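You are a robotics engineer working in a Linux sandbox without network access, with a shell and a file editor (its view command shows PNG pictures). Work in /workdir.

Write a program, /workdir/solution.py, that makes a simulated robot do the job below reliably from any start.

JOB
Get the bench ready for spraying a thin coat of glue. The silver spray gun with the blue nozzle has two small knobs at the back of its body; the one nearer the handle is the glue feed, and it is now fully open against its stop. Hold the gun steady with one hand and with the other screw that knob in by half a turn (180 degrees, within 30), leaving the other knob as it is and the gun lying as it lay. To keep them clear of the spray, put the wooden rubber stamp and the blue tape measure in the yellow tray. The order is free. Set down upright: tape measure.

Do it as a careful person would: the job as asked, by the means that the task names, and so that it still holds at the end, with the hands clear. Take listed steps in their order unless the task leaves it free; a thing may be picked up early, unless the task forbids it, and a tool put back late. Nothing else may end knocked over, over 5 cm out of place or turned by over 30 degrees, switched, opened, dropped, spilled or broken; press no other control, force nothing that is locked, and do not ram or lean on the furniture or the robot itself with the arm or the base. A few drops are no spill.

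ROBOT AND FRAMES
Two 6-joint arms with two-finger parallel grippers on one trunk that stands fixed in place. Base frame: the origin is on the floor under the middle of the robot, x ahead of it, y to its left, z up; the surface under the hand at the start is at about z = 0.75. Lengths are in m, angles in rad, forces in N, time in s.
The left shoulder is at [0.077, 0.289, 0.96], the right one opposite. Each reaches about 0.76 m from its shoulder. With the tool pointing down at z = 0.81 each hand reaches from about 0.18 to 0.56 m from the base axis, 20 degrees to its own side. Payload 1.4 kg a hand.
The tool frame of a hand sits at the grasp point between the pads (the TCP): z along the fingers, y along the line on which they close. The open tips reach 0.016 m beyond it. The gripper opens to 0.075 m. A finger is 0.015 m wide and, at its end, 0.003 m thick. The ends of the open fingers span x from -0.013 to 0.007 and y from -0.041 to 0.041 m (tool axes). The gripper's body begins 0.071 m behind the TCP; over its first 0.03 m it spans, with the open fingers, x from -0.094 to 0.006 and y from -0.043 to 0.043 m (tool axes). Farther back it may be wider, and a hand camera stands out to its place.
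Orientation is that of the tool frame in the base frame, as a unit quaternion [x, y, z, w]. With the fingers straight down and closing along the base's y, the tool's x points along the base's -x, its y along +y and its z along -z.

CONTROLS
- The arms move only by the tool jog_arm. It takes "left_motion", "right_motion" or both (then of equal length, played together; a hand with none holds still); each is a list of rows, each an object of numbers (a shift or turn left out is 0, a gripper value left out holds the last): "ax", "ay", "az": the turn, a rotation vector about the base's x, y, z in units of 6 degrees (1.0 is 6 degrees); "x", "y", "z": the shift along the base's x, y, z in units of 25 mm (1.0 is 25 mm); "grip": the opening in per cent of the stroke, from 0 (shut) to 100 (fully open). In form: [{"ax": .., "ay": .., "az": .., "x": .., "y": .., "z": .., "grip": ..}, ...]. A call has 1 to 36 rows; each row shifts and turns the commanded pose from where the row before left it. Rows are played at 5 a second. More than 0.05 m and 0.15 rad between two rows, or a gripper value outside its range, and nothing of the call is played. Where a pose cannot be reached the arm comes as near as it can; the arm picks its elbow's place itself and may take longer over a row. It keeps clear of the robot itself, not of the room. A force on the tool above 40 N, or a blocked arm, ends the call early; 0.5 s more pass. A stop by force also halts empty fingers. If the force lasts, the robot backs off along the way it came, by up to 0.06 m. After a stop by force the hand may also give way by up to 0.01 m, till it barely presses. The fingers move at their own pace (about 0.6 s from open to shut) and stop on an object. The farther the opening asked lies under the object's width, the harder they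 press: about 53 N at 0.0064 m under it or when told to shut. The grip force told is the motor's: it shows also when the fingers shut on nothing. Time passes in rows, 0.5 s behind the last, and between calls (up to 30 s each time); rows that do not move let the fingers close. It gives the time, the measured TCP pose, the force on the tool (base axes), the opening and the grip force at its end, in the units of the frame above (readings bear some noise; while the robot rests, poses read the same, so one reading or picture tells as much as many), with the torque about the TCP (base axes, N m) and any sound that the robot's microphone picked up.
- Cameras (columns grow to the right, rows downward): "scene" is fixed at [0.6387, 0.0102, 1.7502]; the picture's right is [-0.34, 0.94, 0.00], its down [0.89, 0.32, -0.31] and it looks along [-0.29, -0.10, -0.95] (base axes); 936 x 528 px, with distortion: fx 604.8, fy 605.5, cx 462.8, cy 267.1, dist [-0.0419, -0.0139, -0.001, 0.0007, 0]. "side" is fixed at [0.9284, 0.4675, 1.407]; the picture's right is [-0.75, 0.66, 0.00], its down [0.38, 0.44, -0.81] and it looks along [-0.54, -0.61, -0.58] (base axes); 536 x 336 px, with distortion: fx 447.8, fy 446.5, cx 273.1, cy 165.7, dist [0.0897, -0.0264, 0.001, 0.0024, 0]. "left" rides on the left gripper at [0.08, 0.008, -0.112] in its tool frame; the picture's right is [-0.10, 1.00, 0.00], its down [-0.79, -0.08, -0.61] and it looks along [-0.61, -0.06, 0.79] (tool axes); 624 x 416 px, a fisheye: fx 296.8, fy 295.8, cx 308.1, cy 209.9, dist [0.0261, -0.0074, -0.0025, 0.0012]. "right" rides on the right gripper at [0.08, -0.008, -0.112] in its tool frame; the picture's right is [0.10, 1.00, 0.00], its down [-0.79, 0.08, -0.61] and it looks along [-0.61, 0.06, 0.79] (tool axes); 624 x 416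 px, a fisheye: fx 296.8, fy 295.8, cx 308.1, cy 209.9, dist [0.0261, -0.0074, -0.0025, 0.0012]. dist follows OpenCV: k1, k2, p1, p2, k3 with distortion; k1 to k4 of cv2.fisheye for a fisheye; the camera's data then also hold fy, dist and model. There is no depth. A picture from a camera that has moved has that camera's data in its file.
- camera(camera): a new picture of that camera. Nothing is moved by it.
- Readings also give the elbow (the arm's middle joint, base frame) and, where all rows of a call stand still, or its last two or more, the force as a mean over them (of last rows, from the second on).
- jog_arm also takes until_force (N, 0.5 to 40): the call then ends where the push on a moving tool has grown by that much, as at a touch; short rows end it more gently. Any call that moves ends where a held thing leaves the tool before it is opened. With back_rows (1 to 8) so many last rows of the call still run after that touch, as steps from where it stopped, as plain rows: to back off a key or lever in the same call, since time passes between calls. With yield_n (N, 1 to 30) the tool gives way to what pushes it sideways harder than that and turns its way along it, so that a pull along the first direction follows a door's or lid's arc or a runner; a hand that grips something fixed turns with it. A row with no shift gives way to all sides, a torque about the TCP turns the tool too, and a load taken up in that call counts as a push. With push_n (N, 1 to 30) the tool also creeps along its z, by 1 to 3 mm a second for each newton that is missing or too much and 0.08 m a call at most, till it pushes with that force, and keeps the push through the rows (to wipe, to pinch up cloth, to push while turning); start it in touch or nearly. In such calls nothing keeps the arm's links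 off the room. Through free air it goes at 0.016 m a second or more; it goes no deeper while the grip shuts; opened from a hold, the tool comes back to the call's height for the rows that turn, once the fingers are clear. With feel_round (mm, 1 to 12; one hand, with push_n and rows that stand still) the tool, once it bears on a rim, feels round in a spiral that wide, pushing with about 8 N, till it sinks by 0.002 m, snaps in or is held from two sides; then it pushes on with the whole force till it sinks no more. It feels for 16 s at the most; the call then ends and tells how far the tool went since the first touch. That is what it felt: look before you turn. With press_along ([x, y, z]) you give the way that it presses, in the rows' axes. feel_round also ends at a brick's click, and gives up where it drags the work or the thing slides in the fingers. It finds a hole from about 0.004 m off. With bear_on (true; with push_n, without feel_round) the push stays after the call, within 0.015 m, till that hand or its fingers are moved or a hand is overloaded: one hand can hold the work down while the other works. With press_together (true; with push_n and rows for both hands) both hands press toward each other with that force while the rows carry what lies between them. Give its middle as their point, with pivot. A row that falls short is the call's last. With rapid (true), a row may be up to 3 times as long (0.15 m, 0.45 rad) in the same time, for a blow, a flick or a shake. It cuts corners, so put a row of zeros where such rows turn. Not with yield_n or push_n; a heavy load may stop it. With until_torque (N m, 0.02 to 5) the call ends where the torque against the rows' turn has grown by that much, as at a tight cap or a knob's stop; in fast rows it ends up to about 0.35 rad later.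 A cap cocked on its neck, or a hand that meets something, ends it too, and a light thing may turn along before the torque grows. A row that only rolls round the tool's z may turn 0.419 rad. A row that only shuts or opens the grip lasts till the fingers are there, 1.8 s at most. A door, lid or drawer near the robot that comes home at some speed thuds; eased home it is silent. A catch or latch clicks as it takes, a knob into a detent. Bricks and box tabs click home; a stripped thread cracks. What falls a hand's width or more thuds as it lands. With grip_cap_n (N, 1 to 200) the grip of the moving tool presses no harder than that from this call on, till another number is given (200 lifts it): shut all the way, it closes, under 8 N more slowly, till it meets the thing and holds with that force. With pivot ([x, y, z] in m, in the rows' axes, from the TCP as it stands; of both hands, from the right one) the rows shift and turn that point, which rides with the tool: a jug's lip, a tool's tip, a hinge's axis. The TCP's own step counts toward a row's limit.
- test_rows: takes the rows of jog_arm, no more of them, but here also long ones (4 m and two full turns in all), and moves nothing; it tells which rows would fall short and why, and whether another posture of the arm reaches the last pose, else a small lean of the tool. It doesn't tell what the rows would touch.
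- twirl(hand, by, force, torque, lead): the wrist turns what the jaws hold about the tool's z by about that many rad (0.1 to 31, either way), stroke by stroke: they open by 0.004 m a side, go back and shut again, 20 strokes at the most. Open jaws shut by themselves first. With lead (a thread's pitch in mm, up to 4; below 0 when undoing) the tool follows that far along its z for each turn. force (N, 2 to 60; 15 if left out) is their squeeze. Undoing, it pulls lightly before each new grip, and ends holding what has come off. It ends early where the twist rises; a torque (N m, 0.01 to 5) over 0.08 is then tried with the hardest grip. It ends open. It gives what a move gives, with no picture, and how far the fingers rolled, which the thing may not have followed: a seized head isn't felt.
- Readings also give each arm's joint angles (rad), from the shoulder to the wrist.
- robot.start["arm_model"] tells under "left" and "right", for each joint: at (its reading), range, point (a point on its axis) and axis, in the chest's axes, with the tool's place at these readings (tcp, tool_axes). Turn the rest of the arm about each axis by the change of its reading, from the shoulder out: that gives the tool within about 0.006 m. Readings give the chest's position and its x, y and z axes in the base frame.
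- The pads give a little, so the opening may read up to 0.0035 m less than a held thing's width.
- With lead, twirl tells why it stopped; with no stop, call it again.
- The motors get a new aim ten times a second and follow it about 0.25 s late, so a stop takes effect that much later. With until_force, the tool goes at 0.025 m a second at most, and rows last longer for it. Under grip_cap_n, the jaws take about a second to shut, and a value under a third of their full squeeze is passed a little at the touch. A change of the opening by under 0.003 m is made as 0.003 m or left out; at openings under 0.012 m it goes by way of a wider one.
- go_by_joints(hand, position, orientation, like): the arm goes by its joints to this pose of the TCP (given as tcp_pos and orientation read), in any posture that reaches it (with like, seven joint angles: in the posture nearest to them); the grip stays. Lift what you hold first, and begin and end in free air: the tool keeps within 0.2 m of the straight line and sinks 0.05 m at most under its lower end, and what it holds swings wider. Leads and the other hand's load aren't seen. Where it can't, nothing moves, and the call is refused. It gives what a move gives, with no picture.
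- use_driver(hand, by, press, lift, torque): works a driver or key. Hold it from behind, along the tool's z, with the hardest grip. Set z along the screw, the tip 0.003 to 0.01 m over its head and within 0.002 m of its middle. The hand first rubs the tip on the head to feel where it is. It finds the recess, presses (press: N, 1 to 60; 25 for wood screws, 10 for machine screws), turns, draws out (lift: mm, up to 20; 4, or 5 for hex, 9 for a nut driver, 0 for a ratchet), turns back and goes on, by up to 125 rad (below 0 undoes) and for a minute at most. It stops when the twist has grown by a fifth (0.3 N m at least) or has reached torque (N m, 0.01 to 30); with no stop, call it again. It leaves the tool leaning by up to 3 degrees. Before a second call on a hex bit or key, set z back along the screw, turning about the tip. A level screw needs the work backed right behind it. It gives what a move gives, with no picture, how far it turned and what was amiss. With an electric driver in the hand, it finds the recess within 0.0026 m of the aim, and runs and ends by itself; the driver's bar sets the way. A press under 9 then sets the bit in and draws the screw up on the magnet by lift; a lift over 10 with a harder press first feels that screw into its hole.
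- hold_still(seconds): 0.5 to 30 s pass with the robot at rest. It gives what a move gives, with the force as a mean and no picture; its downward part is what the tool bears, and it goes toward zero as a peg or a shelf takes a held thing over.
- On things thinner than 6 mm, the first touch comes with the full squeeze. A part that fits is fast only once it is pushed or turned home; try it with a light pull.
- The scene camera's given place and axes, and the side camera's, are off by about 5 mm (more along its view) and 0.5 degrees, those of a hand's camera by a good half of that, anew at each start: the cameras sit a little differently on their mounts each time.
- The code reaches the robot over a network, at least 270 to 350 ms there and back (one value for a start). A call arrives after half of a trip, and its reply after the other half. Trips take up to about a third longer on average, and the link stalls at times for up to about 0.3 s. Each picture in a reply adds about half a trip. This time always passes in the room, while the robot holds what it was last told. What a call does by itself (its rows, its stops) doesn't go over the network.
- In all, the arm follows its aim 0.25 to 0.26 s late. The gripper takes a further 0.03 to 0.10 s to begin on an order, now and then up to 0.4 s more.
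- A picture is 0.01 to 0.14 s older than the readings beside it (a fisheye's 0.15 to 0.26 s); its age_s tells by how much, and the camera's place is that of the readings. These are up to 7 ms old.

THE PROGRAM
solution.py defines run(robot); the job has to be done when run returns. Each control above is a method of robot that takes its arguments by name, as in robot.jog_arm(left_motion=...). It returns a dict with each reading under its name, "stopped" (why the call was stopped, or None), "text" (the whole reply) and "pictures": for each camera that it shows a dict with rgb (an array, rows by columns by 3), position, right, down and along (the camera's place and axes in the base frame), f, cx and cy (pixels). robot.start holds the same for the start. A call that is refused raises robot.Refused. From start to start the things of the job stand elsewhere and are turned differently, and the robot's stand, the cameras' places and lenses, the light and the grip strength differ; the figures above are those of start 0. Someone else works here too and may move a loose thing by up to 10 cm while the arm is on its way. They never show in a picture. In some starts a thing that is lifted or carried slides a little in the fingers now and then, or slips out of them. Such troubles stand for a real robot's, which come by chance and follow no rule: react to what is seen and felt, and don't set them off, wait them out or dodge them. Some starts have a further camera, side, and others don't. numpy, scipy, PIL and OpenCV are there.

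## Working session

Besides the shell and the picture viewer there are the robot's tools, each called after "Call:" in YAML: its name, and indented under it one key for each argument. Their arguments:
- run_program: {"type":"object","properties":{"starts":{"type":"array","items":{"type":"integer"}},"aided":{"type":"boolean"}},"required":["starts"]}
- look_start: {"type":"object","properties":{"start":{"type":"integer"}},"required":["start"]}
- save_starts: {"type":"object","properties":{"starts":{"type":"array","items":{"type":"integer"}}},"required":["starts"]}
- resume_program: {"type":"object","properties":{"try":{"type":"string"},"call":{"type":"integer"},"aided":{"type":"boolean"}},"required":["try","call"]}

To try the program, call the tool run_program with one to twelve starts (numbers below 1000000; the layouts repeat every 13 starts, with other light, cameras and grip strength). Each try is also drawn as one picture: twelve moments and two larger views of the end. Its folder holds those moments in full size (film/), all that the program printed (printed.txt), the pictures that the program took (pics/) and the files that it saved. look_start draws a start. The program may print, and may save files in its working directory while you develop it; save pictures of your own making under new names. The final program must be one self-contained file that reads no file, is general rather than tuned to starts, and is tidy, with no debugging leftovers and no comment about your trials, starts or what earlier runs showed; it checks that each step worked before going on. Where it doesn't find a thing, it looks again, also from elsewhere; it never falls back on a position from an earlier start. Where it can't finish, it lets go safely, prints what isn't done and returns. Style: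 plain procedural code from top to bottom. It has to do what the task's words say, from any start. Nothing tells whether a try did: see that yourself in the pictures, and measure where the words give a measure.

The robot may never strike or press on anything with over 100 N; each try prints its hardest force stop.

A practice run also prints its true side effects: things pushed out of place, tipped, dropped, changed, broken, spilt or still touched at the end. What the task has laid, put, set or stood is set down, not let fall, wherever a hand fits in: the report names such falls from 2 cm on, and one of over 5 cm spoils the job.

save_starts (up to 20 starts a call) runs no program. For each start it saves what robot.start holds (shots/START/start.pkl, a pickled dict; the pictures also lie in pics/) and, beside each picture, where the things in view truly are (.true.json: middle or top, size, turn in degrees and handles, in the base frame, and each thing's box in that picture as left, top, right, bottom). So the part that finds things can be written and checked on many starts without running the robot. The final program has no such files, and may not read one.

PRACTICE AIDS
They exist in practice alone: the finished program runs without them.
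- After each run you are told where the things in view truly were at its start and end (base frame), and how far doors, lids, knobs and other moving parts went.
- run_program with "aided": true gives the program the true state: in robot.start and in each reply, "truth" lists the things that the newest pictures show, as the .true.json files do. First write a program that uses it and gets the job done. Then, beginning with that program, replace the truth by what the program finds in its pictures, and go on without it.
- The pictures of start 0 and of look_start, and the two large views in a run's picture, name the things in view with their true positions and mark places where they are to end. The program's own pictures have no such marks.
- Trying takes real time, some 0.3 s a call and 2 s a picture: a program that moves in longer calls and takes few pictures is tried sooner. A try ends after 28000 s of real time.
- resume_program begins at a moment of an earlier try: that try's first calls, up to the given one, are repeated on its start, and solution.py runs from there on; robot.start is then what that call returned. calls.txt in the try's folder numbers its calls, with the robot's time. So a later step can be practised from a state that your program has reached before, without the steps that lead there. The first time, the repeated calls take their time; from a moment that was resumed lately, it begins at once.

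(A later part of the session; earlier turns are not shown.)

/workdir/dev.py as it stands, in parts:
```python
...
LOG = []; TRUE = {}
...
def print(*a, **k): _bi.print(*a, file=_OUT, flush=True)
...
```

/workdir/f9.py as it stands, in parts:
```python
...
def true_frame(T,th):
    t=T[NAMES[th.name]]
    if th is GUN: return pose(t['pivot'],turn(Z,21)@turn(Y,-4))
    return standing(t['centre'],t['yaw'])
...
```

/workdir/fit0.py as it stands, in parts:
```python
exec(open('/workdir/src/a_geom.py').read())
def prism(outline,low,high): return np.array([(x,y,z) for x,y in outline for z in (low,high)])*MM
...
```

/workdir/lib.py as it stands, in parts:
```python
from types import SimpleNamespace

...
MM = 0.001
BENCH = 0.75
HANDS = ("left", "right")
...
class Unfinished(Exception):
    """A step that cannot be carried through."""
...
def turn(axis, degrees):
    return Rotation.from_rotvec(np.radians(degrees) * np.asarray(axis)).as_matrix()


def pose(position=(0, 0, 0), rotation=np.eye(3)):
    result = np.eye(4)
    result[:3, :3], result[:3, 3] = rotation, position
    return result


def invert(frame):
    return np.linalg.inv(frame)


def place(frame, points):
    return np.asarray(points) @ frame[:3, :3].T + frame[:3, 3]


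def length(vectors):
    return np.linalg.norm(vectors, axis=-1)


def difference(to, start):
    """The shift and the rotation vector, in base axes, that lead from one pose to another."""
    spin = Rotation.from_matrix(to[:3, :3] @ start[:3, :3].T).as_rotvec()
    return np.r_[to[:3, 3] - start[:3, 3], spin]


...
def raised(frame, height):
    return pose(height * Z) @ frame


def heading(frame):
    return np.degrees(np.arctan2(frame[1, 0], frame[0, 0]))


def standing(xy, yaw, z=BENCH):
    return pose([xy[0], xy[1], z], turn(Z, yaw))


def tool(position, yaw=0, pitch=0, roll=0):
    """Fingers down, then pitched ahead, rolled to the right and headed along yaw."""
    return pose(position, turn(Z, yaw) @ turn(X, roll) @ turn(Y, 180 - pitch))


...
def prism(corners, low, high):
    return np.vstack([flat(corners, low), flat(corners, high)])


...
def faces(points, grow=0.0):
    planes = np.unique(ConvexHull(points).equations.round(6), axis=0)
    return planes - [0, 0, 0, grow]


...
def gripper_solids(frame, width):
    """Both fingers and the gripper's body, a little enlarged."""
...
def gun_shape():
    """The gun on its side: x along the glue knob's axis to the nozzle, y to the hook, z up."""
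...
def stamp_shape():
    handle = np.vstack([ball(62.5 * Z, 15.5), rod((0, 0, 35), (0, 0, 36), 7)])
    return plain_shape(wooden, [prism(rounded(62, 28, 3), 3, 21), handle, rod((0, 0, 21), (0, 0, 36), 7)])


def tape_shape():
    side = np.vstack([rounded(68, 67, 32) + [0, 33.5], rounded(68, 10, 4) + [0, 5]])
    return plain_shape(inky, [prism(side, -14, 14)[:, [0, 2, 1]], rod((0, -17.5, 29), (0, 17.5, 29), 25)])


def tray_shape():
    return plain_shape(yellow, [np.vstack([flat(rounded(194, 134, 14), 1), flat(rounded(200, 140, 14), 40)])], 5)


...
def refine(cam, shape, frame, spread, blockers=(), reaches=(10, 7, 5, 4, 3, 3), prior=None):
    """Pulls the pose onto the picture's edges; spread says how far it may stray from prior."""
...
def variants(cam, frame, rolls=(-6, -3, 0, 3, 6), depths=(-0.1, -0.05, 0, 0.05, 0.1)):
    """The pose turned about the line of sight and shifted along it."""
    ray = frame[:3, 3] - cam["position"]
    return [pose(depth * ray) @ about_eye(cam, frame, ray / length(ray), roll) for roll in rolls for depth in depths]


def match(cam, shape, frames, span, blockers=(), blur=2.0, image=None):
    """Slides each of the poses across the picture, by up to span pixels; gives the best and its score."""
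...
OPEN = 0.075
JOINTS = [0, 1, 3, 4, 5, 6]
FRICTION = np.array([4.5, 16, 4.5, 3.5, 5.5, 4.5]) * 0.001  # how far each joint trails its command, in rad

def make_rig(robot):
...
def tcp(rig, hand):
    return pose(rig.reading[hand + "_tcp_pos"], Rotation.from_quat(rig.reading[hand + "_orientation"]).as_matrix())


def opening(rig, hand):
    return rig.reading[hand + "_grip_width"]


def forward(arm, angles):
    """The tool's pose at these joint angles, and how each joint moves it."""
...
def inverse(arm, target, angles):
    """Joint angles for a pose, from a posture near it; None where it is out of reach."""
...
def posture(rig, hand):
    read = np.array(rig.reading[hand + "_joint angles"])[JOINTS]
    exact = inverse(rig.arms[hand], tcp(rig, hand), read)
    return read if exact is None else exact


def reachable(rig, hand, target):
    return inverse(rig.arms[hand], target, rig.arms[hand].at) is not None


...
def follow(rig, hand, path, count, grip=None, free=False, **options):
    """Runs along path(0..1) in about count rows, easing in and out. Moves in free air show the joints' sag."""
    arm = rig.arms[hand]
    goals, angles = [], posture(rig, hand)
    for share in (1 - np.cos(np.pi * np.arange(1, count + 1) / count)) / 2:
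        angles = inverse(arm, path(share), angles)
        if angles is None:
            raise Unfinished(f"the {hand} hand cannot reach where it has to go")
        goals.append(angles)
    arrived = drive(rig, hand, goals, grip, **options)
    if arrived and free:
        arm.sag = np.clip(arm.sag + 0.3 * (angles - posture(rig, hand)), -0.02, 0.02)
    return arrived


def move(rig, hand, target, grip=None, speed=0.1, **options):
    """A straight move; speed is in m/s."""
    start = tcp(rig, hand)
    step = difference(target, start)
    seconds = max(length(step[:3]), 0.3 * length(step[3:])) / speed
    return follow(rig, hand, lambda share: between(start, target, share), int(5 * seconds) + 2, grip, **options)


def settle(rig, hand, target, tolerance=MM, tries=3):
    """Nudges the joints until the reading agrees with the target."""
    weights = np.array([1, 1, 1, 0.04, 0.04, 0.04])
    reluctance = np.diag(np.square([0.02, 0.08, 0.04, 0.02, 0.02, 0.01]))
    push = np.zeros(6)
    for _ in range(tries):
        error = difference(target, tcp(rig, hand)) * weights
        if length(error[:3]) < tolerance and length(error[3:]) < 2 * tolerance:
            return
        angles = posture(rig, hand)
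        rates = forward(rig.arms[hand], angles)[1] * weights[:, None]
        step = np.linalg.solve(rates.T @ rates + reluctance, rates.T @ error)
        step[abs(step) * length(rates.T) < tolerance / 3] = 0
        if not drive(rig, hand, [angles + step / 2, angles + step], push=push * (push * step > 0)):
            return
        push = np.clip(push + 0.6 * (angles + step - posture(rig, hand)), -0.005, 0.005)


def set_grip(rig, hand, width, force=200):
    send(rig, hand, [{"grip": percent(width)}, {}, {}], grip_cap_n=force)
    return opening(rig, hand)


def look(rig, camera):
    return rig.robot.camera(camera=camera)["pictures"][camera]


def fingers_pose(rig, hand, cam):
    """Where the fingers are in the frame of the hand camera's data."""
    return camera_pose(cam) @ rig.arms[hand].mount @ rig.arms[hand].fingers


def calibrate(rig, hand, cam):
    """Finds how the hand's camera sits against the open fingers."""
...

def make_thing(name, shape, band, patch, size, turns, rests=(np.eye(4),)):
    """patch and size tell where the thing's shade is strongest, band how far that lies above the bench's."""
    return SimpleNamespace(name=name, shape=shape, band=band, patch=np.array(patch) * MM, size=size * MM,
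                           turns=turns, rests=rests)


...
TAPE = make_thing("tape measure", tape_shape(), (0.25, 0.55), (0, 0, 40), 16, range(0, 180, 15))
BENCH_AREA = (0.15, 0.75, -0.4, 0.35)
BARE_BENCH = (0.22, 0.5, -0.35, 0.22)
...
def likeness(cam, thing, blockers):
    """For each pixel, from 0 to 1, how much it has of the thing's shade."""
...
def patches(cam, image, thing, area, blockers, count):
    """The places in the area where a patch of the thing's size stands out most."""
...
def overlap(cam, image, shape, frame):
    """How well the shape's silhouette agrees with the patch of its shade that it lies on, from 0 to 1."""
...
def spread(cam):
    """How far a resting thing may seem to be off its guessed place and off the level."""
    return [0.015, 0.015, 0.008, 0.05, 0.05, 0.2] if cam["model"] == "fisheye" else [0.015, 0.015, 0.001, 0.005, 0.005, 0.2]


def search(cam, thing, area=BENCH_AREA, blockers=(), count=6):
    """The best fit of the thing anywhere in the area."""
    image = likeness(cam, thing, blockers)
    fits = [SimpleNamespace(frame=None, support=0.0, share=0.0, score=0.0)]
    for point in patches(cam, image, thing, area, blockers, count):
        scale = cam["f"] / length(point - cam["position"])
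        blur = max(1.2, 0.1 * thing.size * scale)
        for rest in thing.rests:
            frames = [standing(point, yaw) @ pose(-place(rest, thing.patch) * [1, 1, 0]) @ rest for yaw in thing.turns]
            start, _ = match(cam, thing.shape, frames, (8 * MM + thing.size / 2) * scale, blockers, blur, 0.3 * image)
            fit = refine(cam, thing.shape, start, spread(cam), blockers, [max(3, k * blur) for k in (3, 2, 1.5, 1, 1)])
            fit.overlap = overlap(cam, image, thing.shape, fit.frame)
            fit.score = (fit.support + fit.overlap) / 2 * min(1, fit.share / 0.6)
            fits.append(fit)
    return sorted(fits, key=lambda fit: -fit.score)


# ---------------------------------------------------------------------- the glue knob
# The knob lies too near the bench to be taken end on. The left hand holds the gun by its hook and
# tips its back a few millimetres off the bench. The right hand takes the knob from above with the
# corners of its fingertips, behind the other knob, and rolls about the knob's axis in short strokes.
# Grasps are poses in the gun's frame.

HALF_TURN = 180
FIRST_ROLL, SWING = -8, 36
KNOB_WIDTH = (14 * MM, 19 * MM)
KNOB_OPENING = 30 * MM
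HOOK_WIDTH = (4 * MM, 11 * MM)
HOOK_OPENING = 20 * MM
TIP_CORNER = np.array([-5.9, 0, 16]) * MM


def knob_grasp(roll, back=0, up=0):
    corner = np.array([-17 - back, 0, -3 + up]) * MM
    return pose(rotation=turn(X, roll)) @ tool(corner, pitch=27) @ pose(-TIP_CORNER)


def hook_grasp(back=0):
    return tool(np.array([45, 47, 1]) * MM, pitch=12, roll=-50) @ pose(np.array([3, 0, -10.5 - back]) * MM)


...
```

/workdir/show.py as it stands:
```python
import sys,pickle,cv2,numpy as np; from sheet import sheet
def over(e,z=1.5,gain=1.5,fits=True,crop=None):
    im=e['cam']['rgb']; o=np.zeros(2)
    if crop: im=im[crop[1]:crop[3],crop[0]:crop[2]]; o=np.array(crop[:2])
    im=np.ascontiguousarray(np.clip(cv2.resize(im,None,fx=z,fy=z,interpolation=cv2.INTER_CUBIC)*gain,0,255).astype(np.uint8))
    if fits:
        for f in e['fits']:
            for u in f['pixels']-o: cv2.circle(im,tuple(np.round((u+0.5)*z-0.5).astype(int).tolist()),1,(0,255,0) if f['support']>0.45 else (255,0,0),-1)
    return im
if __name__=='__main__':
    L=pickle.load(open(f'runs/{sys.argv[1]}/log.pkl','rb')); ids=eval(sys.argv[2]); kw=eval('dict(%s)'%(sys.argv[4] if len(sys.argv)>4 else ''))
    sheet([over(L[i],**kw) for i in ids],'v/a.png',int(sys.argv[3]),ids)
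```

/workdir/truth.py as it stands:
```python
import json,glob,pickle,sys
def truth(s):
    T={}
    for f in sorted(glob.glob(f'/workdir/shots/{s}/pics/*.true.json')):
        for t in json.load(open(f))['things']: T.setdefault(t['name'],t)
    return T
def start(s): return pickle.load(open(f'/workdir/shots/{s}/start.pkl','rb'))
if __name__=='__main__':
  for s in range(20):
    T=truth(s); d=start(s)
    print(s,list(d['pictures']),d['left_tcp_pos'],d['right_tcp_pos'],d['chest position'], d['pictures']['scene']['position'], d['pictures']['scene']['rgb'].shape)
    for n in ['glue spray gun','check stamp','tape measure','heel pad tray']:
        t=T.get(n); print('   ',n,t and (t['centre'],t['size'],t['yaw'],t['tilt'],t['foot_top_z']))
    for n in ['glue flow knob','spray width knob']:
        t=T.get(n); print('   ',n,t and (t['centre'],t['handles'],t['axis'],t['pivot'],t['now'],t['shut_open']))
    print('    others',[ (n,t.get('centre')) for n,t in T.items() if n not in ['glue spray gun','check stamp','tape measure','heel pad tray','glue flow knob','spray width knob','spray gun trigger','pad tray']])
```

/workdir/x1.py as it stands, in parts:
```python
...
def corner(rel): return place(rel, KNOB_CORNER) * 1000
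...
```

```bash
cd /workdir && python3 - <<'E'
a=open('src/a_geom.py').read()
a=a.replace('''    return Rotation.from_rotvec(np.radians(degrees) * np.asarray(axis)).as_matrix()
''','''    return cv2.Rodrigues(np.radians(degrees) * np.asarray(axis, float))[0]
''')
a=a.replace('from types import','from itertools import product\nfrom types import')
a=a.replace('''def standing(''','''def wrapped(degrees):
    return (degrees + 180) % 360 - 180


def standing(''')
open('src/a_geom.py','w').write(a)

b=open('src/b_shapes.py').read()
b+='''

# ---------------------------------------------------------------------- keeping clear
# A bulk is a set of boxes, each given by its low and its high corner. An obstacle is a bulk and its pose.

def make_bulk(boxes):
    grids = [np.meshgrid(*(np.linspace(a, b, int((b - a) / 0.014) + 2) for a, b in zip(*box))) for box in boxes]
    return SimpleNamespace(boxes=np.array(boxes), points=np.vstack([np.stack(g, -1).reshape(-1, 3) for g in grids]))


def hand_bulk(width):
    half = width / MM / 2
    boxes = [((-94, -half - 24, -100), (8, half + 24, -55)), ((8, -22, -130), (96, 22, -97)),
             ((-90, -45, -230), (56, 45, -130))]
    for side, (far, thick, low, high) in product((-1, 1), [(-20, 5, 0, 16), (-35, 12, -24, 0), (-55, 23, -55, -24)]):
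        inner, outer = sorted([side * half, side * (half + thick)])
        boxes.append(((far, inner, low), (7, outer, high)))
    return make_bulk(np.array(boxes) * MM)


def tray_walls():
    corners = [(-98, -68), (98, -68), (98, 68), (-98, 68)]
    walls = [prism([corners[i - 1], corners[i]], 0, 40) for i in range(4)]
    return make_bulk([(wall.min(0) - 1.5 * MM, wall.max(0) + 1.5 * MM) for wall in walls])


def gap(bulk, frame, obstacles):
    """The least distance from the bulk in this pose to any of the obstacles."""
    least = 1.0
    for other, where in obstacles:
        points = place(invert(where) @ frame, bulk.points)[:, None]
        beyond = np.maximum(other.boxes[:, 0] - points, points - other.boxes[:, 1])
        least = min(least, length(np.maximum(beyond, 0)).min())
    return least
'''
open('src/b_shapes.py','w').write(b)

d=open('src/d_motion.py').read()
d=d.replace('''def reachable(rig, hand, target):
    return inverse(rig.arms[hand], target, rig.arms[hand].at) is not None
''','''def stance(rig, hand, target):
    """How a pose stands to the arm: the wrist's bearing, the reach to spare, and the hand's twist."""
    shoulder, upper, elbow, wrist = place(rig.arms[hand].chest, rig.arms[hand].points[:4])
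    goal = place(target, WRIST)
    bearing = np.degrees(np.arctan2(goal[1] - shoulder[1], goal[0] - shoulder[0]))
    span = np.hypot(length((goal - shoulder)[:2]) - length((upper - shoulder)[:2]), goal[2] - upper[2])
    twist = wrapped(np.degrees(np.arctan2(-target[0, 1], target[1, 1])) - bearing)
    return bearing, length(elbow - upper) + length(wrist - elbow) - span, twist


def solve(rig, hand, target):
    bearing = np.radians(stance(rig, hand, target)[0])
    return inverse(rig.arms[hand], target, np.array([-bearing, 0.4, 1.5, 1.2, np.pi / 2, 0]))
''')
d=d.replace('''FRICTION =''','''WRIST = np.array([-0.044, 0, -0.24])  # the wrist's first joint, in the tool frame
FRICTION =''')
d=d.replace('''        angles = inverse(arm, path(share), angles)
        if angles is None:
            raise Unfinished(f"the {hand} hand cannot reach where it has to go")
        goals.append(angles)
''','''        solved = inverse(arm, path(share), angles)
        if solved is not None:
            angles = solved
            goals.append(angles)
    if solved is None:
        raise Unfinished(f"the {hand} hand cannot reach where it has to go")
''')
d=d.replace('''def settle(''','''def arc(rig, hand, start, target):
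    """The path on which the joints turn evenly from one pose to another, but with no dip in height."""
    ends = [solve(rig, hand, frame) for frame in (start, target)]
    ends[0] = posture(rig, hand) if ends[0] is None else ends[0]
    if ends[1] is None:
        raise Unfinished(f"the {hand} hand cannot reach where it has to go")

    def path(share):
        frame = forward(rig.arms[hand], ends[0] + share * (ends[1] - ends[0]))[0]
        return raised(frame, start[2, 3] + share * (target[2, 3] - start[2, 3]) - frame[2, 3])
    return path


def swing(rig, hand, target, grip=None, speed=0.2, **options):
    """A long move through free air."""
    step = difference(target, tcp(rig, hand))
    seconds = max(length(step[:3]), 0.25 * length(step[3:])) / speed
    return follow(rig, hand, arc(rig, hand, tcp(rig, hand), target), int(5 * seconds) + 3, grip, **options)


def park(rig, hand):
    """Takes the open hand up and out to its own side, where it hides nothing."""
    side = 1 if hand == "left" else -1
    rest = tool([0.27, 0.47 * side, 0.98], -40 * side)
    if length(difference(rest, tcp(rig, hand))[:3]) > 0.03:
        swing(rig, hand, rest, OPEN, free=True)


def settle(''')
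open('src/d_motion.py','w').write(d)

s=open('src/e_find.py').read()
i=s.index('def make_thing'); j=s.index('BENCH_AREA =')
s=s[:i]+'''def make_thing(name, shape, band, patch, size, sure, period=180, rests=(np.eye(4),), **more):
    """A thing shows a patch of this size whose shade lies above the bench's by band. sure is the least score of a fit."""
    bulk = make_bulk([(body.min(0), body.max(0)) for body in shape.bodies])
    return SimpleNamespace(**{**dict(name=name, shape=shape, band=band, patch=np.array(patch) * MM, size=size * MM,
                                     sure=sure, period=period, rests=rests, bulk=bulk), **more})


GUN = make_thing("spray gun", gun_shape(), (0.1, 1.3), (130, 0, 8), 8, 0.42, 360, [pose([0, 0, 0.015], turn(Y, -4))])
TRAY = make_thing("tray", tray_shape(), (0.04, 0.12), (0, 0, 20), 45, 0.55, bulk=tray_walls())
STAMP = make_thing("stamp", stamp_shape(), (0.08, 0.28), (0, 0, 30), 13, 0.56,
                   hold=62 * MM * Z, width=31 * MM, yaws=range(0, 360, 30), rolls=(0,))
TAPE = make_thing("tape measure", tape_shape(), (0.25, 0.55), (0, 0, 40), 16, 0.65,
                  hold=38 * MM * Z, width=33 * MM, yaws=(0, 180), rolls=(0, -12, 12, -24, 24))
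THINGS = (GUN, TRAY, TAPE, STAMP)
'''+s[j:]
i=s.index('def search(')
s=s[:i]+'''def search(cam, thing, area=BENCH_AREA, blockers=(), count=6):
    """Fits of the thing anywhere in the area, the best first."""
    image = likeness(cam, thing, blockers)
    fits = []
    for point, rest in product(patches(cam, image, thing, area, blockers, count), thing.rests):
        scale = cam["f"] / length(point - cam["position"])
        blur = max(1.2, 0.1 * thing.size * scale)
        centred = pose(-place(rest, thing.patch) * [1, 1, 0]) @ rest
        frames = [standing(point, yaw) @ centred for yaw in range(0, thing.period, 10)]
        start, _ = match(cam, thing.shape, frames, (8 * MM + thing.size / 2) * scale, blockers, blur, 0.3 * image)
        fit = refine(cam, thing.shape, start, spread(cam), blockers, [max(3, k * blur) for k in (3, 2, 1.5, 1, 1)])
        filled = overlap(cam, image, thing.shape, fit.frame) if thing.shape.plain else fit.support
        fit.score = (fit.support + filled) / 2 * min(1, fit.share / 0.6)
        fits.append(fit)
    return sorted(fits, key=lambda fit: -fit.score)


def views(rig):
    """Pictures of the bench: from the fixed cameras first, then from the hands."""
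    for camera in ("scene", "side"):
        if camera in rig.robot.start["pictures"]:
            yield look(rig, camera), []
    for hand, side in zip(HANDS, (1, -1)):
        for x, y in ((0.3, 0.17), (0.28, 0.03), (0.46, 0.1)):
            swing(rig, hand, tool([x, y * side, 0.97], -20 * side, 15), free=True)
            cam = look(rig, hand)
            yield cam, gripper_solids(fingers_pose(rig, hand, cam), opening(rig, hand))
        park(rig, hand)


def survey(rig):
    """Where the things are, by name. What no camera finds is left out."""
    places = {}
    for cam, blockers in views(rig):
        for thing in THINGS:
            if thing.name not in places:
                places.update({thing.name: fit.frame for fit in search(cam, thing, blockers=blockers)[:1]
                               if fit.score > thing.sure})
        if len(places) == len(THINGS):
            break
    for hand in HANDS:
        park(rig, hand)
    return places


def sight(cam, thing, guess, blockers):
    """The thing as a hand's camera shows it at or near the guess, or None."""
    span = 0.02 * cam["f"] / length(guess[:3, 3] - cam["position"])
    starts = [guess, match(cam, thing.shape, variants(cam, guess, (-5, 0, 5), (-0.05, 0, 0.05)), span, blockers, 3)[0]]
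    fits = [refine(cam, thing.shape, start, spread(cam), blockers, prior=guess) for start in starts]
    area = np.repeat(guess[:2, 3], 2) + [-0.14, 0.14, -0.14, 0.14]
    fits += [fit for fit in search(cam, thing, area, blockers, 3) if fit.score > thing.sure]
    best = max(fits, key=lambda fit: fit.support * min(1, fit.share / 0.4))
    if best.support * min(1, best.share / 0.4) < 0.5:
        return None
    twins = [best.frame @ pose(rotation=turn(Z, yaw)) for yaw in range(0, 360, thing.period)]
    return min(twins, key=lambda frame: length(difference(frame, guess)[3:]))
'''
open('src/e_find.py','w').write(s)
E
cat > src/f_stow.py <<'E'


# ---------------------------------------------------------------------- putting a thing in the tray
# Grasps are poses of the fingers in the thing's frame, spots are poses of the thing in the tray's frame.

CONTACT = np.array([-8, 0, -5]) * MM
PICK_OPENING, RELEASE_OPENING = 62 * MM, 50 * MM
PICKING_HAND, RELEASING_HAND = hand_bulk(PICK_OPENING), hand_bulk(RELEASE_OPENING)
TRAY_FLOOR = 4 * MM
HOVER = 0.11
CARRY_HEIGHTS = (0.055, 0.1)


def grasp_on(thing, yaw, pitch, roll):
    return tool(thing.hold, yaw, pitch, roll) @ pose(-CONTACT)


def in_tray(frame, tray):
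    return bool(np.all(abs(place(invert(tray), frame[:3, 3])[:2]) < [0.095, 0.065]))


def obstacles(places, *but):
    return [(thing.bulk, places[thing.name]) for thing in THINGS if thing.name in places and thing not in but]


def squeeze(room):
    """The cost of passing this near to something."""
    return max(0.0, 22 - room / MM) + (100 if room < 6 * MM else 0)


def strain(rig, hand, target):
    """The cost of a pose to the arm; infinite where the hand could not work there and just above."""
    _, spare, twist = stance(rig, hand, raised(target, CARRY_HEIGHTS[1]))
    return abs(twist) / 30 + max(0.0, 0.05 - spare) / 0.01 if spare > 0.018 and abs(twist) < 105 else np.inf


def tray_spots(thing, places):
    """Spots with their cost, the best first: clear of the walls, of other things and of the work on the gun."""
    tray, others = places[TRAY.name], obstacles(places, thing)
    if GUN.name in places:
        others += [(PICKING_HAND, places[GUN.name] @ grasp) for grasp in (hook_grasp(), knob_grasp(FIRST_ROLL, 12))]
    spots = []
    for x, y, yaw in product(range(-65, 66, 10), (-24, -12, 0, 12, 24), range(0, 180, 15)):
        spot = standing((x * MM, y * MM), yaw, TRAY_FLOOR)
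        if gap(thing.bulk, spot, [(TRAY.bulk, np.eye(4))]) > 8 * MM:
            cost = squeeze(gap(thing.bulk, tray @ spot, others)) + (65 - abs(x)) / 10 + abs(y) / 20
            spots += [(cost, spot), (cost, spot @ pose(rotation=turn(Z, 180)))]
    return sorted(spots, key=lambda spot: spot[0])


def choose_spot(rig, hand, thing, grasp, spots, places, limit=100):
    best = None
    for cost, spot in spots:
        if cost >= limit:
            break
        target = places[TRAY.name] @ spot @ grasp
        cost += strain(rig, hand, target)
        if cost < limit:
            cost += squeeze(gap(RELEASING_HAND, target, obstacles(places, thing)))
        if cost < limit and solve(rig, hand, raised(target, CARRY_HEIGHTS[1])) is not None:
            limit, best = cost, spot
    return limit, best


def plan(rig, thing, places):
    """Chooses the hand and the grasp with which the thing is best taken and set in the tray."""
    frame, spots, picks = places[thing.name], tray_spots(thing, places), []
    for hand, yaw, pitch, roll in product(HANDS, thing.yaws, (0, 12, 24, 36), thing.rolls):
        grasp = grasp_on(thing, yaw, pitch, roll)
        cost = strain(rig, hand, frame @ grasp) + pitch / 6 + abs(roll) / 2
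        if cost < np.inf and solve(rig, hand, raised(frame @ grasp, HOVER)) is not None:
            cost += squeeze(gap(PICKING_HAND, frame @ grasp, obstacles(places, thing)))
            picks.append((cost, hand, grasp, grasp_on(thing, yaw, pitch, 0)))
    least, best = 200, None
    for cost, hand, grasp, hold in sorted(picks, key=lambda pick: pick[0]):
        more, spot = choose_spot(rig, hand, thing, hold, spots, places, min(100, least - cost))
        if spot is not None:
            least, best = cost + more, SimpleNamespace(hand=hand, grasp=grasp, hold=hold, spot=spot)
    if best is None:
        raise Unfinished(f"neither hand can take the {thing.name} to the tray")
    return best


def aim(rig, hand, fingers):
    """The tool pose that puts the fingers there."""
    return fingers @ invert(rig.arms[hand].fingers)


def sight_thing(rig, hand, thing, guess):
    for _ in range(2):
        cam = look(rig, hand)
        frame = sight(cam, thing, guess, gripper_solids(fingers_pose(rig, hand, cam), opening(rig, hand)))
        if frame is not None:
            return frame
    raise Unfinished(f"the {hand} hand's camera has lost the {thing.name}")


def has_moved(frame, before):
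    step = difference(frame, before)
    return length(step[:2]) > 0.025 or length(step[3:]) > 0.3


def level(frame):
    return pose(frame[:3, 3], turn(Z, heading(frame)))


def pick_up(rig, thing, places, job):
    """Steers the fingers round the thing by sight and grips it. Gives False if it stands elsewhere by now."""
    hand, frame = job.hand, places[thing.name]
    swing(rig, hand, raised(aim(rig, hand, frame @ job.grasp), HOVER), free=True)
    for height in (0.058, 0.0):
        seen = sight_thing(rig, hand, thing, frame)
        if has_moved(seen, frame):
            places[thing.name] = standing(seen[:2, 3], heading(seen))
            return False
        frame = seen
        target = raised(aim(rig, hand, level(frame) @ job.grasp), height)
        if not height:
            settle(rig, hand, pose(target[:3, 3] * [1, 1, 0] + tcp(rig, hand)[2, 3] * Z, target[:3, :3]), 3 * MM)
        if not move(rig, hand, target, PICK_OPENING, speed=0.06):
            raise Unfinished(f"the hand met something at the {thing.name}")
    frame = sight_thing(rig, hand, thing, frame)
    if length(difference(aim(rig, hand, level(frame) @ job.grasp), tcp(rig, hand))[:3]) > 0.015:
        raise Unfinished(f"the {thing.name} is not between the fingers")
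    settle(rig, hand, aim(rig, hand, level(frame) @ job.grasp), 1.5 * MM)
    set_grip(rig, hand, 0, 45)
    check_held(rig, hand, thing)
    return True


def check_held(rig, hand, thing):
    if abs(opening(rig, hand) - thing.width) > 6 * MM:
        raise Unfinished(f"the {thing.name} is not in the fingers")


def sight_load(rig, thing, job, tray):
    """Renews the grasp in which the thing is held; gives the tray as the hand's camera shows it."""
    check_held(rig, job.hand, thing)
    cam = look(rig, job.hand)
    fingers = fingers_pose(rig, job.hand, cam)
    blockers = gripper_solids(fingers, opening(rig, job.hand))
    load = sight(cam, thing, fingers @ invert(job.hold), blockers)
    if load is not None:
        job.hold = invert(load) @ fingers
    blockers += [faces(place(fingers @ invert(job.hold), body), 5 * MM) for body in thing.shape.bodies]
    return None if tray is None else sight(cam, TRAY, tray, blockers)


def carry(rig, thing, places, job):
    """Takes the thing to above its spot, as low as the things on the way allow."""
    hand = job.hand
    start = tcp(rig, hand)
    target = aim(rig, hand, places[TRAY.name] @ job.spot @ job.hold)
    for height in CARRY_HEIGHTS:
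        ends = [raised(start, max(0, job.floor + height - start[2, 3])), raised(target, job.floor + height - target[2, 3])]
        way = [arc(rig, hand, *ends)(share) for share in np.linspace(0, 1, 16)]
        others = obstacles(places, thing, TRAY)
        if min(min(gap(RELEASING_HAND, frame, others), gap(thing.bulk, frame @ invert(job.hold), others))
               for frame in way) > 16 * MM:
            break
    move(rig, hand, ends[0], speed=0.08)
    check_held(rig, hand, thing)
    settle(rig, hand, ends[0], 3 * MM, tries=1)
    swing(rig, hand, ends[1], speed=0.15)
    check_held(rig, hand, thing)


def set_down(rig, hand, target):
    """Lowers the load until the arm feels it stand, then opens the fingers."""
    for depth in (8, 16, 24):
        goal = raised(target, -depth * MM)
        if not move(rig, hand, goal, speed=0.03) or tcp(rig, hand)[2, 3] - goal[2, 3] > 3.5 * MM:
            break
    move(rig, hand, tcp(rig, hand))
    set_grip(rig, hand, RELEASE_OPENING)


def put_in_tray(rig, thing, places, job):
    hand = job.hand
    for _ in range(4):
        carry(rig, thing, places, job)
        before = places[TRAY.name]
        tray = sight_load(rig, thing, job, before)
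        if tray is None:
            raise Unfinished(f"the {hand} hand's camera has lost the tray")
        if not has_moved(tray, before):
            break
        shift = standing(tray[:2, 3], heading(tray)) @ invert(before)
        places.update({name: shift @ frame for name, frame in places.items() if in_tray(frame, before)})
        job.spot = choose_spot(rig, hand, thing, job.hold, tray_spots(thing, places), places)[1]
        if job.spot is None:
            raise Unfinished(f"the {hand} hand cannot reach the tray")
    target = aim(rig, hand, tray @ job.spot @ job.hold)
    settle(rig, hand, raised(target, tcp(rig, hand)[2, 3] - target[2, 3]), 3 * MM)
    move(rig, hand, raised(target, 0.015), speed=0.06)
    seen = sight_load(rig, thing, job, tray)
    target = aim(rig, hand, (tray if seen is None else seen) @ job.spot @ job.hold)
    settle(rig, hand, raised(target, 0.012), 2.5 * MM)
    set_down(rig, hand, target)


def withdraw(rig, hand):
    move(rig, hand, raised(tcp(rig, hand), max(0, BENCH + 0.14 - tcp(rig, hand)[2, 3])), speed=0.08)


def fetch(rig, thing, places):
    for _ in range(3):
        job = plan(rig, thing, places)
        park(rig, HANDS[job.hand == "left"])
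        try:
            if pick_up(rig, thing, places, job):
                job.floor = tcp(rig, job.hand)[2, 3]
                put_in_tray(rig, thing, places, job)
                return
        finally:
            withdraw(rig, job.hand)
    raise Unfinished(f"the {thing.name} keeps moving")


def stow(rig, thing, places):
    """Gives where the things are once this one is in the tray."""
    for _ in range(5):
        if thing.name in places and TRAY.name in places:
            if in_tray(places[thing.name], places[TRAY.name]):
                return places
            try:
                fetch(rig, thing, places)
            except Unfinished as trouble:
                print(f"Trying again: {trouble}.")
        for hand in HANDS:
            park(rig, hand)
        places = survey(rig)
    raise Unfinished(f"the {thing.name} is not in the tray")
E
cat > x5.py <<'E'


def run(robot):
    rig = make_rig(robot)
    for hand in HANDS:
        park(rig, hand)
        calibrate(rig, hand, look(rig, hand))
    places = survey(rig)
    for thing in (TAPE, STAMP):
        places = stow(rig, thing, places)
    print('DONE', {k: np.round(v[:3, 3] * 1000) for k, v in places.items()})
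E
cat src/[a-z]_*.py > lib.py; cat > p1.py <<'E'
from lib import *
import truth,time,f9
np.set_printoptions(precision=0,suppress=True,linewidth=200)
for s in range(13):
    d=truth.start(s); T=truth.truth(s)
    rig=make_rig(SimpleNamespace(start=d))
    places={th.name:f9.true_frame(T,th) for th in THINGS}
    out=str(s)
    for th in (TAPE,STAMP):
        t0=time.time()
        try: job=plan(rig,th,places)
        except Unfinished as e: out+=' FAIL'; continue
        tr=places['tray']; P=places[th.name]@job.grasp; Q=tr@job.spot@job.hold
        o=obstacles(places,th); res=[(PICKING_HAND, places[GUN.name] @ g) for g in (hook_grasp(), knob_grasp(FIRST_ROLL, 12))]
        out+=' | %s %s lean %2.0f tw %4.0f %4.0f sp %3.0f %3.0f spot %s %4.0f gaps %3.0f %3.0f %3.0f %3.0f %.1fs'%(th.name[:2],job.hand[0],np.degrees(np.arccos(-job.grasp[2,2])),stance(rig,job.hand,P)[2],stance(rig,job.hand,Q)[2],stance(rig,job.hand,P)[1]*1000,stance(rig,job.hand,Q)[1]*1000,job.spot[:2,3]*1000,heading(job.spot),gap(PICKING_HAND,P,o)*1000,gap(RELEASING_HAND,Q,o)*1000,gap(th.bulk,tr@job.spot,o)*1000,gap(th.bulk,tr@job.spot,res)*1000,time.time()-t0)
        places[th.name]=tr@job.spot
    print(out,flush=True)
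# reach check
rng=np.random.default_rng(0); R=[]
for _ in range(400):
    T=tool([rng.uniform(.2,.6),rng.uniform(-.2,.3),rng.uniform(.78,.92)],rng.uniform(-150,90),rng.choice([0,12,24,36]))
    b,sp,tw=stance(rig,'left',T); R.append((sp,tw,solve(rig,'left',T) is not None))
R=np.array(R); ok=(R[:,0]>.018)&(abs(R[:,1])<105)
print('said ok',ok.sum(),'of them unsolved',(R[ok,2]==0).sum(),R[ok&(R[:,2]==0),:2]*[1000,1],'least spare solved',np.sort(R[R[:,2]==1,0])[:8]*1000)
E
python3 p1.py
```

```text
0 | ta l lean  0 tw   -2   34 sp  91 122 spot [35.  0.]    0 gaps  27  27  28  40 0.4s | st r lean 12 tw  -53  -52 sp 202  61 spot [-25.   0.]   90 gaps  64  15  11   6 0.6s
1 | ta l lean  0 tw  -65   35 sp 141  85 spot [-35.   0.]   90 gaps  49  24  33  32 0.5s | st r lean  0 tw    0  -45 sp 236 165 spot [45.  0.]  -60 gaps  50  22  24  33 0.4s
2 | ta l lean  0 tw   83  -16 sp  84 132 spot [-35.   0.]    0 gaps  45  24  28  74 0.5s | st r lean 12 tw    3   38 sp 156  83 spot [45.  0.]  -75 gaps  53  25  27  98 0.4s
3 | ta l lean  0 tw  -66   19 sp  68 209 spot [-35.   0.]   90 gaps  26  24  33  84 0.4s | st l lean 12 tw    1  -27 sp  87 210 spot [45.  0.]   90 gaps  94  23  36  69 0.5s
4 | ta l lean 12 tw  -49   -3 sp  82 234 spot [-35.   0.]  -15 gaps  37  22  25 111 0.4s | st r lean 24 tw   64  -66 sp 216  57 spot [45.  0.]  105 gaps 177  22  25  62 0.9s
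5 | ta l lean  0 tw  -90   37 sp  68 201 spot [35.  0.]  -90 gaps  26  24  33 103 0.5s | st r lean  0 tw   62   27 sp 109 136 spot [-55.   0.]  -90 gaps  29  27  26  97 0.4s
6 | ta l lean 24 tw  -27   12 sp  87 268 spot [35.  0.]  180 gaps  38  22  28  54 0.5s | st l lean 12 tw   61   15 sp  83 295 spot [-55.   0.]  -90 gaps 101  29  26 140 0.8s
7 | ta l lean  0 tw   68    3 sp  78  61 spot [35.  0.]   90 gaps  92  24  33  62 0.5s | st r lean  0 tw  -44   -8 sp 241  81 spot [-55.   0.]   90 gaps  48  24  26  30 0.4s
8 | ta l lean 12 tw   13  -22 sp  92 127 spot [35.  0.]   15 gaps  29  22  25  68 0.4s | st r lean  0 tw    7   18 sp 219  78 spot [-45.   0.]  -75 gaps  41  25  28  89 0.4s
9 | ta l lean  0 tw   76  -27 sp 110 116 spot [35.  0.]  -90 gaps  90  24  33  95 0.5s | st r lean  0 tw    8  -49 sp 133  75 spot [-35.   0.]  -75 gaps  29  29  31  23 0.4s
10 | ta r lean 24 tw  -35   28 sp 109  97 spot [35.  0.]    0 gaps  27  22  28  63 0.5s | st r lean 36 tw  -14   26 sp 217  66 spot [-45.   0.]   90 gaps  64  21  31  87 0.7s
11 | ta l lean  0 tw  -24   13 sp 101 227 spot [35.  0.]  -90 gaps  26  24  33  98 0.5s | st l lean  0 tw    5   27 sp 123 195 spot [-45.   0.]  -60 gaps  23  22  24  87 0.5s
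12 | ta l lean  0 tw  -99   -7 sp  67 178 spot [35.  0.]  180 gaps  39  24  28  57 0.6s | st r lean 36 tw   23   50 sp 256  82 spot [-55.   0.]  -90 gaps 100  16  26 143 1.0s
said ok 203 of them unsolved 0 [] least spare solved [ 2.  3.  7.  7.  9. 10. 11. 12.]
```

```bash
cd /workdir && python3 - <<'E'
s=open('src/f_stow.py').read()
s=s.replace('''def squeeze(room):
    """The cost of passing this near to something."""
    return max(0.0, 22 - room / MM) + (100 if room < 6 * MM else 0)
''','''def squeeze(room, wanted=22 * MM):
    """The cost of passing this near to something."""
    return max(0.0, wanted - room) / MM + (100 if room < 6 * MM else 0)
''')
i=s.index('    spots = []\n'); j=s.index('def choose_spot')
s=s[:i]+'''    spots = [standing((x * MM, y * MM), yaw, TRAY_FLOOR)
             for x, y, yaw in product(range(-60, 61, 10), (-24, -12, 0, 12, 24), range(0, 180, 15))]
    spots = np.array([spot for spot in spots if gap(thing.bulk, spot, [(TRAY.bulk, np.eye(4))]) > 8 * MM])
    costs = np.array([squeeze(gap(thing.bulk, tray @ spot, others)) + abs(spot[1, 3]) / 0.02 for spot in spots])
    if not any(in_tray(places[other.name], tray) for other in (TAPE, STAMP) if other.name in places):
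        apart = length(spots[:, None, :2, 3] - spots[:, :2, 3])
        costs += (costs + np.maximum(0.1 - apart, 0) / 0.004).min(1)
    return [(costs[i] - costs.min(), spots[i] @ pose(rotation=turn(Z, flip))) for i in costs.argsort() for flip in (0, 180)
            if costs[i] < 100]


'''+s[j:]
s=s.replace("squeeze(gap(RELEASING_HAND, target, obstacles(places, thing)))","squeeze(gap(RELEASING_HAND, target, obstacles(places, thing)), 18 * MM)")
open('src/f_stow.py','w').write(s)
d=open('dev.py').read()
d+='''
if 'plan' in globals():
    _plan, _sight2, _search, _set_down, _survey, _settle = plan, sight, search, set_down, survey, settle
    def plan(rig, thing, places):
        job = _plan(rig, thing, places)
        print('PLAN t%.0f' % rig.reading['clock'], thing.name, job.hand, 'lean %.0f' % np.degrees(np.arccos(-job.grasp[2, 2])), 'spot', job.spot[:2, 3] * 1000, '%.0f' % heading(job.spot))
        return job
    def sight(cam, thing, guess, blockers):
        f = _sight2(cam, thing, guess, blockers); e = LOG[cam['n']]
        mine = [x for x in e['fits'] if f is not None and length(x['frame'][:3, 3] - f[:3, 3]) < 1e-9]
        e.setdefault('chosen', []).extend(mine[:1])
        print('  pic', cam['n'], thing.name, 'LOST %.2f' % max(x['support'] for x in e['fits']) if f is None else 'sup %.2f sh %.2f off %s %s z %.0f' % (mine[0]['support'], mine[0]['share'], difference(f, guess)[:3] * 1000, np.degrees(difference(f, guess)[3:]), (f[2, 3] - BENCH) * 1000))
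        return f
    def survey(rig):
        p = _survey(rig); print('SURVEY t%.0f pics %d' % (rig.reading['clock'], len(LOG)), {k[:5]: '%.0f %.0f %.0f' % (v[0, 3] * 1000, v[1, 3] * 1000, heading(v)) for k, v in p.items()}); return p
    def search(cam, thing, *a, **k):
        f = _search(cam, thing, *a, **k)
        if not a and (not f or f[0].score < thing.sure + 0.08): print('  weak search', cam['n'], thing.name, ['%.2f' % x.score for x in f[:3]])
        return f
    def set_down(rig, hand, target):
        global _move
        z0 = target[2, 3]; _set_down(rig, hand, target); print('  set down: ended', difference(tcp(rig, hand), target)[:3] * 1000)
'''
open('dev.py','w').write(d)
s=open('show.py').read().replace("for f in e['fits']:","for f in e.get('chosen') or e['fits']:")
open('show.py','w').write(s)
E
cat src/[a-z]_*.py > lib.py; python3 p1.py | cut -c1-220; cat src/[a-z]_*.py x5.py dev.py > solution.py
```

```text
0 | ta l lean  0 tw   -2  -11 sp  91  94 spot [  0. -12.]  -45 gaps  27  18  21  21 0.4s | st r lean 12 tw  -53  -47 sp 202  99 spot [ 60. -12.]  105 gaps  64  16  13  72 1.1s
1 | ta l lean  0 tw  -65   -7 sp 141  81 spot [-40.   0.]   45 gaps  49  20  23  45 0.5s | st r lean  0 tw  -26   22 sp 240 153 spot [40.  0.]   45 gaps  57  20  25  35 0.4s
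2 | ta l lean  0 tw   83  -16 sp  84 127 spot [-40.   0.]    0 gaps  45  22  23  72 0.5s | st r lean 12 tw    3   22 sp 156  82 spot [50.  0.]  -90 gaps  53  19  31 101 0.4s
3 | ta l lean  0 tw  -66   18 sp  68 210 spot [-40.   0.]   90 gaps  26  19  33  87 0.5s | st l lean 12 tw    1    4 sp  87 214 spot [40.  0.]  120 gaps  94  18  29  65 0.5s
4 | ta l lean 12 tw  -49   10 sp  82 162 spot [40.  0.]    0 gaps  37  24  23  51 0.5s | st r lean 12 tw  -37    5 sp 194  68 spot [-50. -12.]  -90 gaps 160  16  24 133 0.7s
5 | ta l lean  0 tw  -90   -4 sp  68 197 spot [40.  0.] -135 gaps  26  20  23 104 0.5s | st r lean  0 tw   34   12 sp  95 120 spot [-40.   0.]  -75 gaps  35  20  27 102 0.5s
6 | ta l lean 24 tw  -27   12 sp  87 263 spot [40.  0.]  180 gaps  38  22  23  51 0.5s | st l lean 12 tw   30   -2 sp  88 291 spot [-50.   0.]  -75 gaps 104  23  25 132 0.7s
7 | ta l lean  0 tw   68    4 sp  78  61 spot [40.  0.]   90 gaps  92  20  33  62 0.5s | st r lean  0 tw    9    6 sp 231  95 spot [-40.   0.]   45 gaps  36  29  25  43 0.4s
8 | ta l lean 12 tw   13    2 sp  92 185 spot [-40.   0.]   45 gaps  29  19  23  73 0.5s | st r lean  0 tw    7   12 sp 219 149 spot [50.  0.]  -90 gaps  41  18  31  68 0.4s
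9 | ta l lean  0 tw   76  -35 sp 110  77 spot [-40.   0.]  -90 gaps  90  20  33  22 0.5s | st r lean  0 tw    8  -41 sp 133 127 spot [40.  0.]  -60 gaps  29  24  29  95 0.4s
10 | ta r lean 24 tw  -35   28 sp 109 101 spot [40.  0.]    0 gaps  27  22  23  63 0.5s | st r lean 36 tw  -14   26 sp 217  70 spot [-40.   0.]   90 gaps  64  21  31  83 0.7s
11 | ta l lean  0 tw  -24   12 sp 101 228 spot [40.  0.]  -90 gaps  26  19  33 101 0.5s | st l lean  0 tw    5   -1 sp 123 193 spot [-40.   0.]  -90 gaps  23  22  36  91 0.6s
12 | ta l lean  0 tw  -99   -7 sp  67 173 spot [40.  0.]  180 gaps  39  22  23  54 0.6s | st r lean 24 tw   19   47 sp 210  49 spot [-50.   0.]  -90 gaps 101  18  31 138 0.7s
said ok 203 of them unsolved 0 [] least spare solved [ 2.  3.  7.  7.  9. 10. 11. 12.]
```

Call:
run_program:
  starts: [39,45,49]

```text
start 39: the program ran to its end; ended at 118 s after 53 calls; force stops 0; side effects: none; picture: runs/015_start39/film.png
truly, at the start (base frame, m): glue spray gun middle [0.618, -0.128, 0.771], turned 21.0 degrees; glue flow knob middle [0.527, -0.111, 0.765], turned to 360.0 degrees (shut 0.0, open 360.0); check stamp middle [0.349, -0.141, 0.789], turned -112.0 degrees; pad tray top [0.372, 0.037, 0.754], turned 174.0 degrees; tape measure middle [0.448, 0.185, 0.783], turned 161.0 degrees; heel pad tray middle [0.372, 0.037, 0.77], turned 174.0 degrees; spray width knob middle [0.527, -0.088, 0.765], turned to 180.0 degrees (shut 0.0, open 180.0); medium foam insole middle [0.696, 0.176, 0.755], turned -179.0 degrees; medium foam insole middle [0.7, 0.179, 0.758], turned -180.0 degrees; spray gun trigger middle [0.624, -0.126, 0.771], turned to -0.0 degrees (shut 0.0, open 16.0); blue air hose middle [0.591, -0.649,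 0.797]
truly, at the end (base frame, m): glue spray gun middle [0.618, -0.128, 0.771], turned 21.0 degrees; glue flow knob middle [0.527, -0.111, 0.765], turned to 360.0 degrees (shut 0.0, open 360.0); check stamp middle [0.313, 0.054, 0.793], turned -111.0 degrees; pad tray top [0.372, 0.037, 0.754], turned 174.0 degrees; tape measure middle [0.367, 0.035, 0.787], turned 71.0 degrees; blue air hose middle [0.591, -0.649, 0.797]; blue crate lid middle [0.658, -0.495, 0.757], turned -90.0 degrees
truly, parts that move: glue flow knob turns from 0 (shut) to 360 (open) degrees: 360 at the start, 360 to 360 on the way, 360 at the end; spray width knob turns from 0 (shut) to 180 (open) degrees: 180 at the start, 180 to 180 on the way, 180 at the end; spray gun trigger turns from 0 (shut) to 16 (open) degrees: -0 at the start, -0 to -0 on the way, -0 at the end

start 45: the program ran to its end; ended at 124 s after 58 calls; force stops 0; side effects: none; picture: runs/015_start45/film.png
truly, at the start (base frame, m): glue spray gun middle [0.618, -0.128, 0.771], turned 21.0 degrees; glue flow knob middle [0.527, -0.111, 0.765], turned to 360.0 degrees (shut 0.0, open 360.0); check stamp middle [0.27, -0.099, 0.789], turned -93.0 degrees; pad tray top [0.295, 0.134, 0.754], turned -24.0 degrees; tape measure middle [0.441, -0.027, 0.783], turned 116.0 degrees; heel pad tray middle [0.295, 0.134, 0.77], turned -24.0 degrees; spray width knob middle [0.527, -0.088, 0.765], turned to 180.0 degrees (shut 0.0, open 180.0); medium foam insole middle [0.696, 0.176, 0.755], turned -179.0 degrees; medium foam insole middle [0.7, 0.179, 0.758], turned -180.0 degrees; spray gun trigger middle [0.624, -0.126, 0.771], turned to -0.0 degrees (shut 0.0, open 16.0)
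truly, at the end (base frame, m): glue spray gun middle [0.618, -0.128, 0.771], turned 21.0 degrees; glue flow knob middle [0.527, -0.111, 0.765], turned to 360.0 degrees (shut 0.0, open 360.0); check stamp middle [0.263, 0.148, 0.793], turned -69.0 degrees; pad tray top [0.298, 0.132, 0.754], turned -24.0 degrees; tape measure middle [0.353, 0.107, 0.787], turned 157.0 degrees; heel pad tray middle [0.298, 0.132, 0.77], turned -24.0 degrees; blue air hose middle [0.591, -0.649, 0.797]
truly, parts that move: glue flow knob turns from 0 (shut) to 360 (open) degrees: 360 at the start, 360 to 360 on the way, 360 at the end; spray width knob turns from 0 (shut) to 180 (open) degrees: 180 at the start, 180 to 180 on the way, 180 at the end; spray gun trigger turns from 0 (shut) to 16 (open) degrees: -0 at the start, -0 to -0 on the way, -0 at the end

start 49: the program ran to its end; ended at 107 s after 47 calls; force stops 0; side effects: tape measure tipped; tape measure was dropped, not set down; tape measure was let fall 8 cm into its place; picture: runs/015_start49/film.png
truly, at the start (base frame, m): glue spray gun middle [0.618, -0.128, 0.771], turned 21.0 degrees; glue flow knob middle [0.527, -0.111, 0.765], turned to 360.0 degrees (shut 0.0, open 360.0); check stamp middle [0.442, -0.127, 0.789], turned -76.0 degrees; pad tray top [0.336, 0.145, 0.754], turned -99.0 degrees; tape measure middle [0.442, -0.016, 0.783], turned -174.0 degrees; heel pad tray middle [0.336, 0.145, 0.77], turned -99.0 degrees; spray width knob middle [0.527, -0.088, 0.765], turned to 180.0 degrees (shut 0.0, open 180.0); spray gun trigger middle [0.624, -0.126, 0.771], turned to -0.0 degrees (shut 0.0, open 16.0); crumpled film scrap middle [0.718, -0.259, 0.755]; medium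 foam insole middle [0.696, 0.176, 0.755], turned -179.0 degrees; medium foam insole middle [0.7, 0.179, 0.758], turned -180.0 degrees
truly, at the end (base frame, m): glue spray gun middle [0.618, -0.128, 0.771], turned 21.0 degrees; glue flow knob middle [0.527, -0.111, 0.765], turned to 360.0 degrees (shut 0.0, open 360.0); check stamp middle [0.306, 0.118, 0.793], turned -29.0 degrees; pad tray top [0.319, 0.168, 0.754], turned -104.0 degrees; tape measure middle [0.303, 0.219, 0.788], turned 81.0 degrees; heel pad tray middle [0.319, 0.168, 0.77], turned -104.0 degrees; blue air hose middle [0.591, -0.649, 0.797]
truly, parts that move: glue flow knob turns from 0 (shut) to 360 (open) degrees: 360 at the start, 360 to 360 on the way, 360 at the end; spray width knob turns from 0 (shut) to 180 (open) degrees: 180 at the start, 180 to 180 on the way, 180 at the end; spray gun trigger turns from 0 (shut) to 16 (open) degrees: -0 at the start, -0 to -0 on the way, -0 at the end
```

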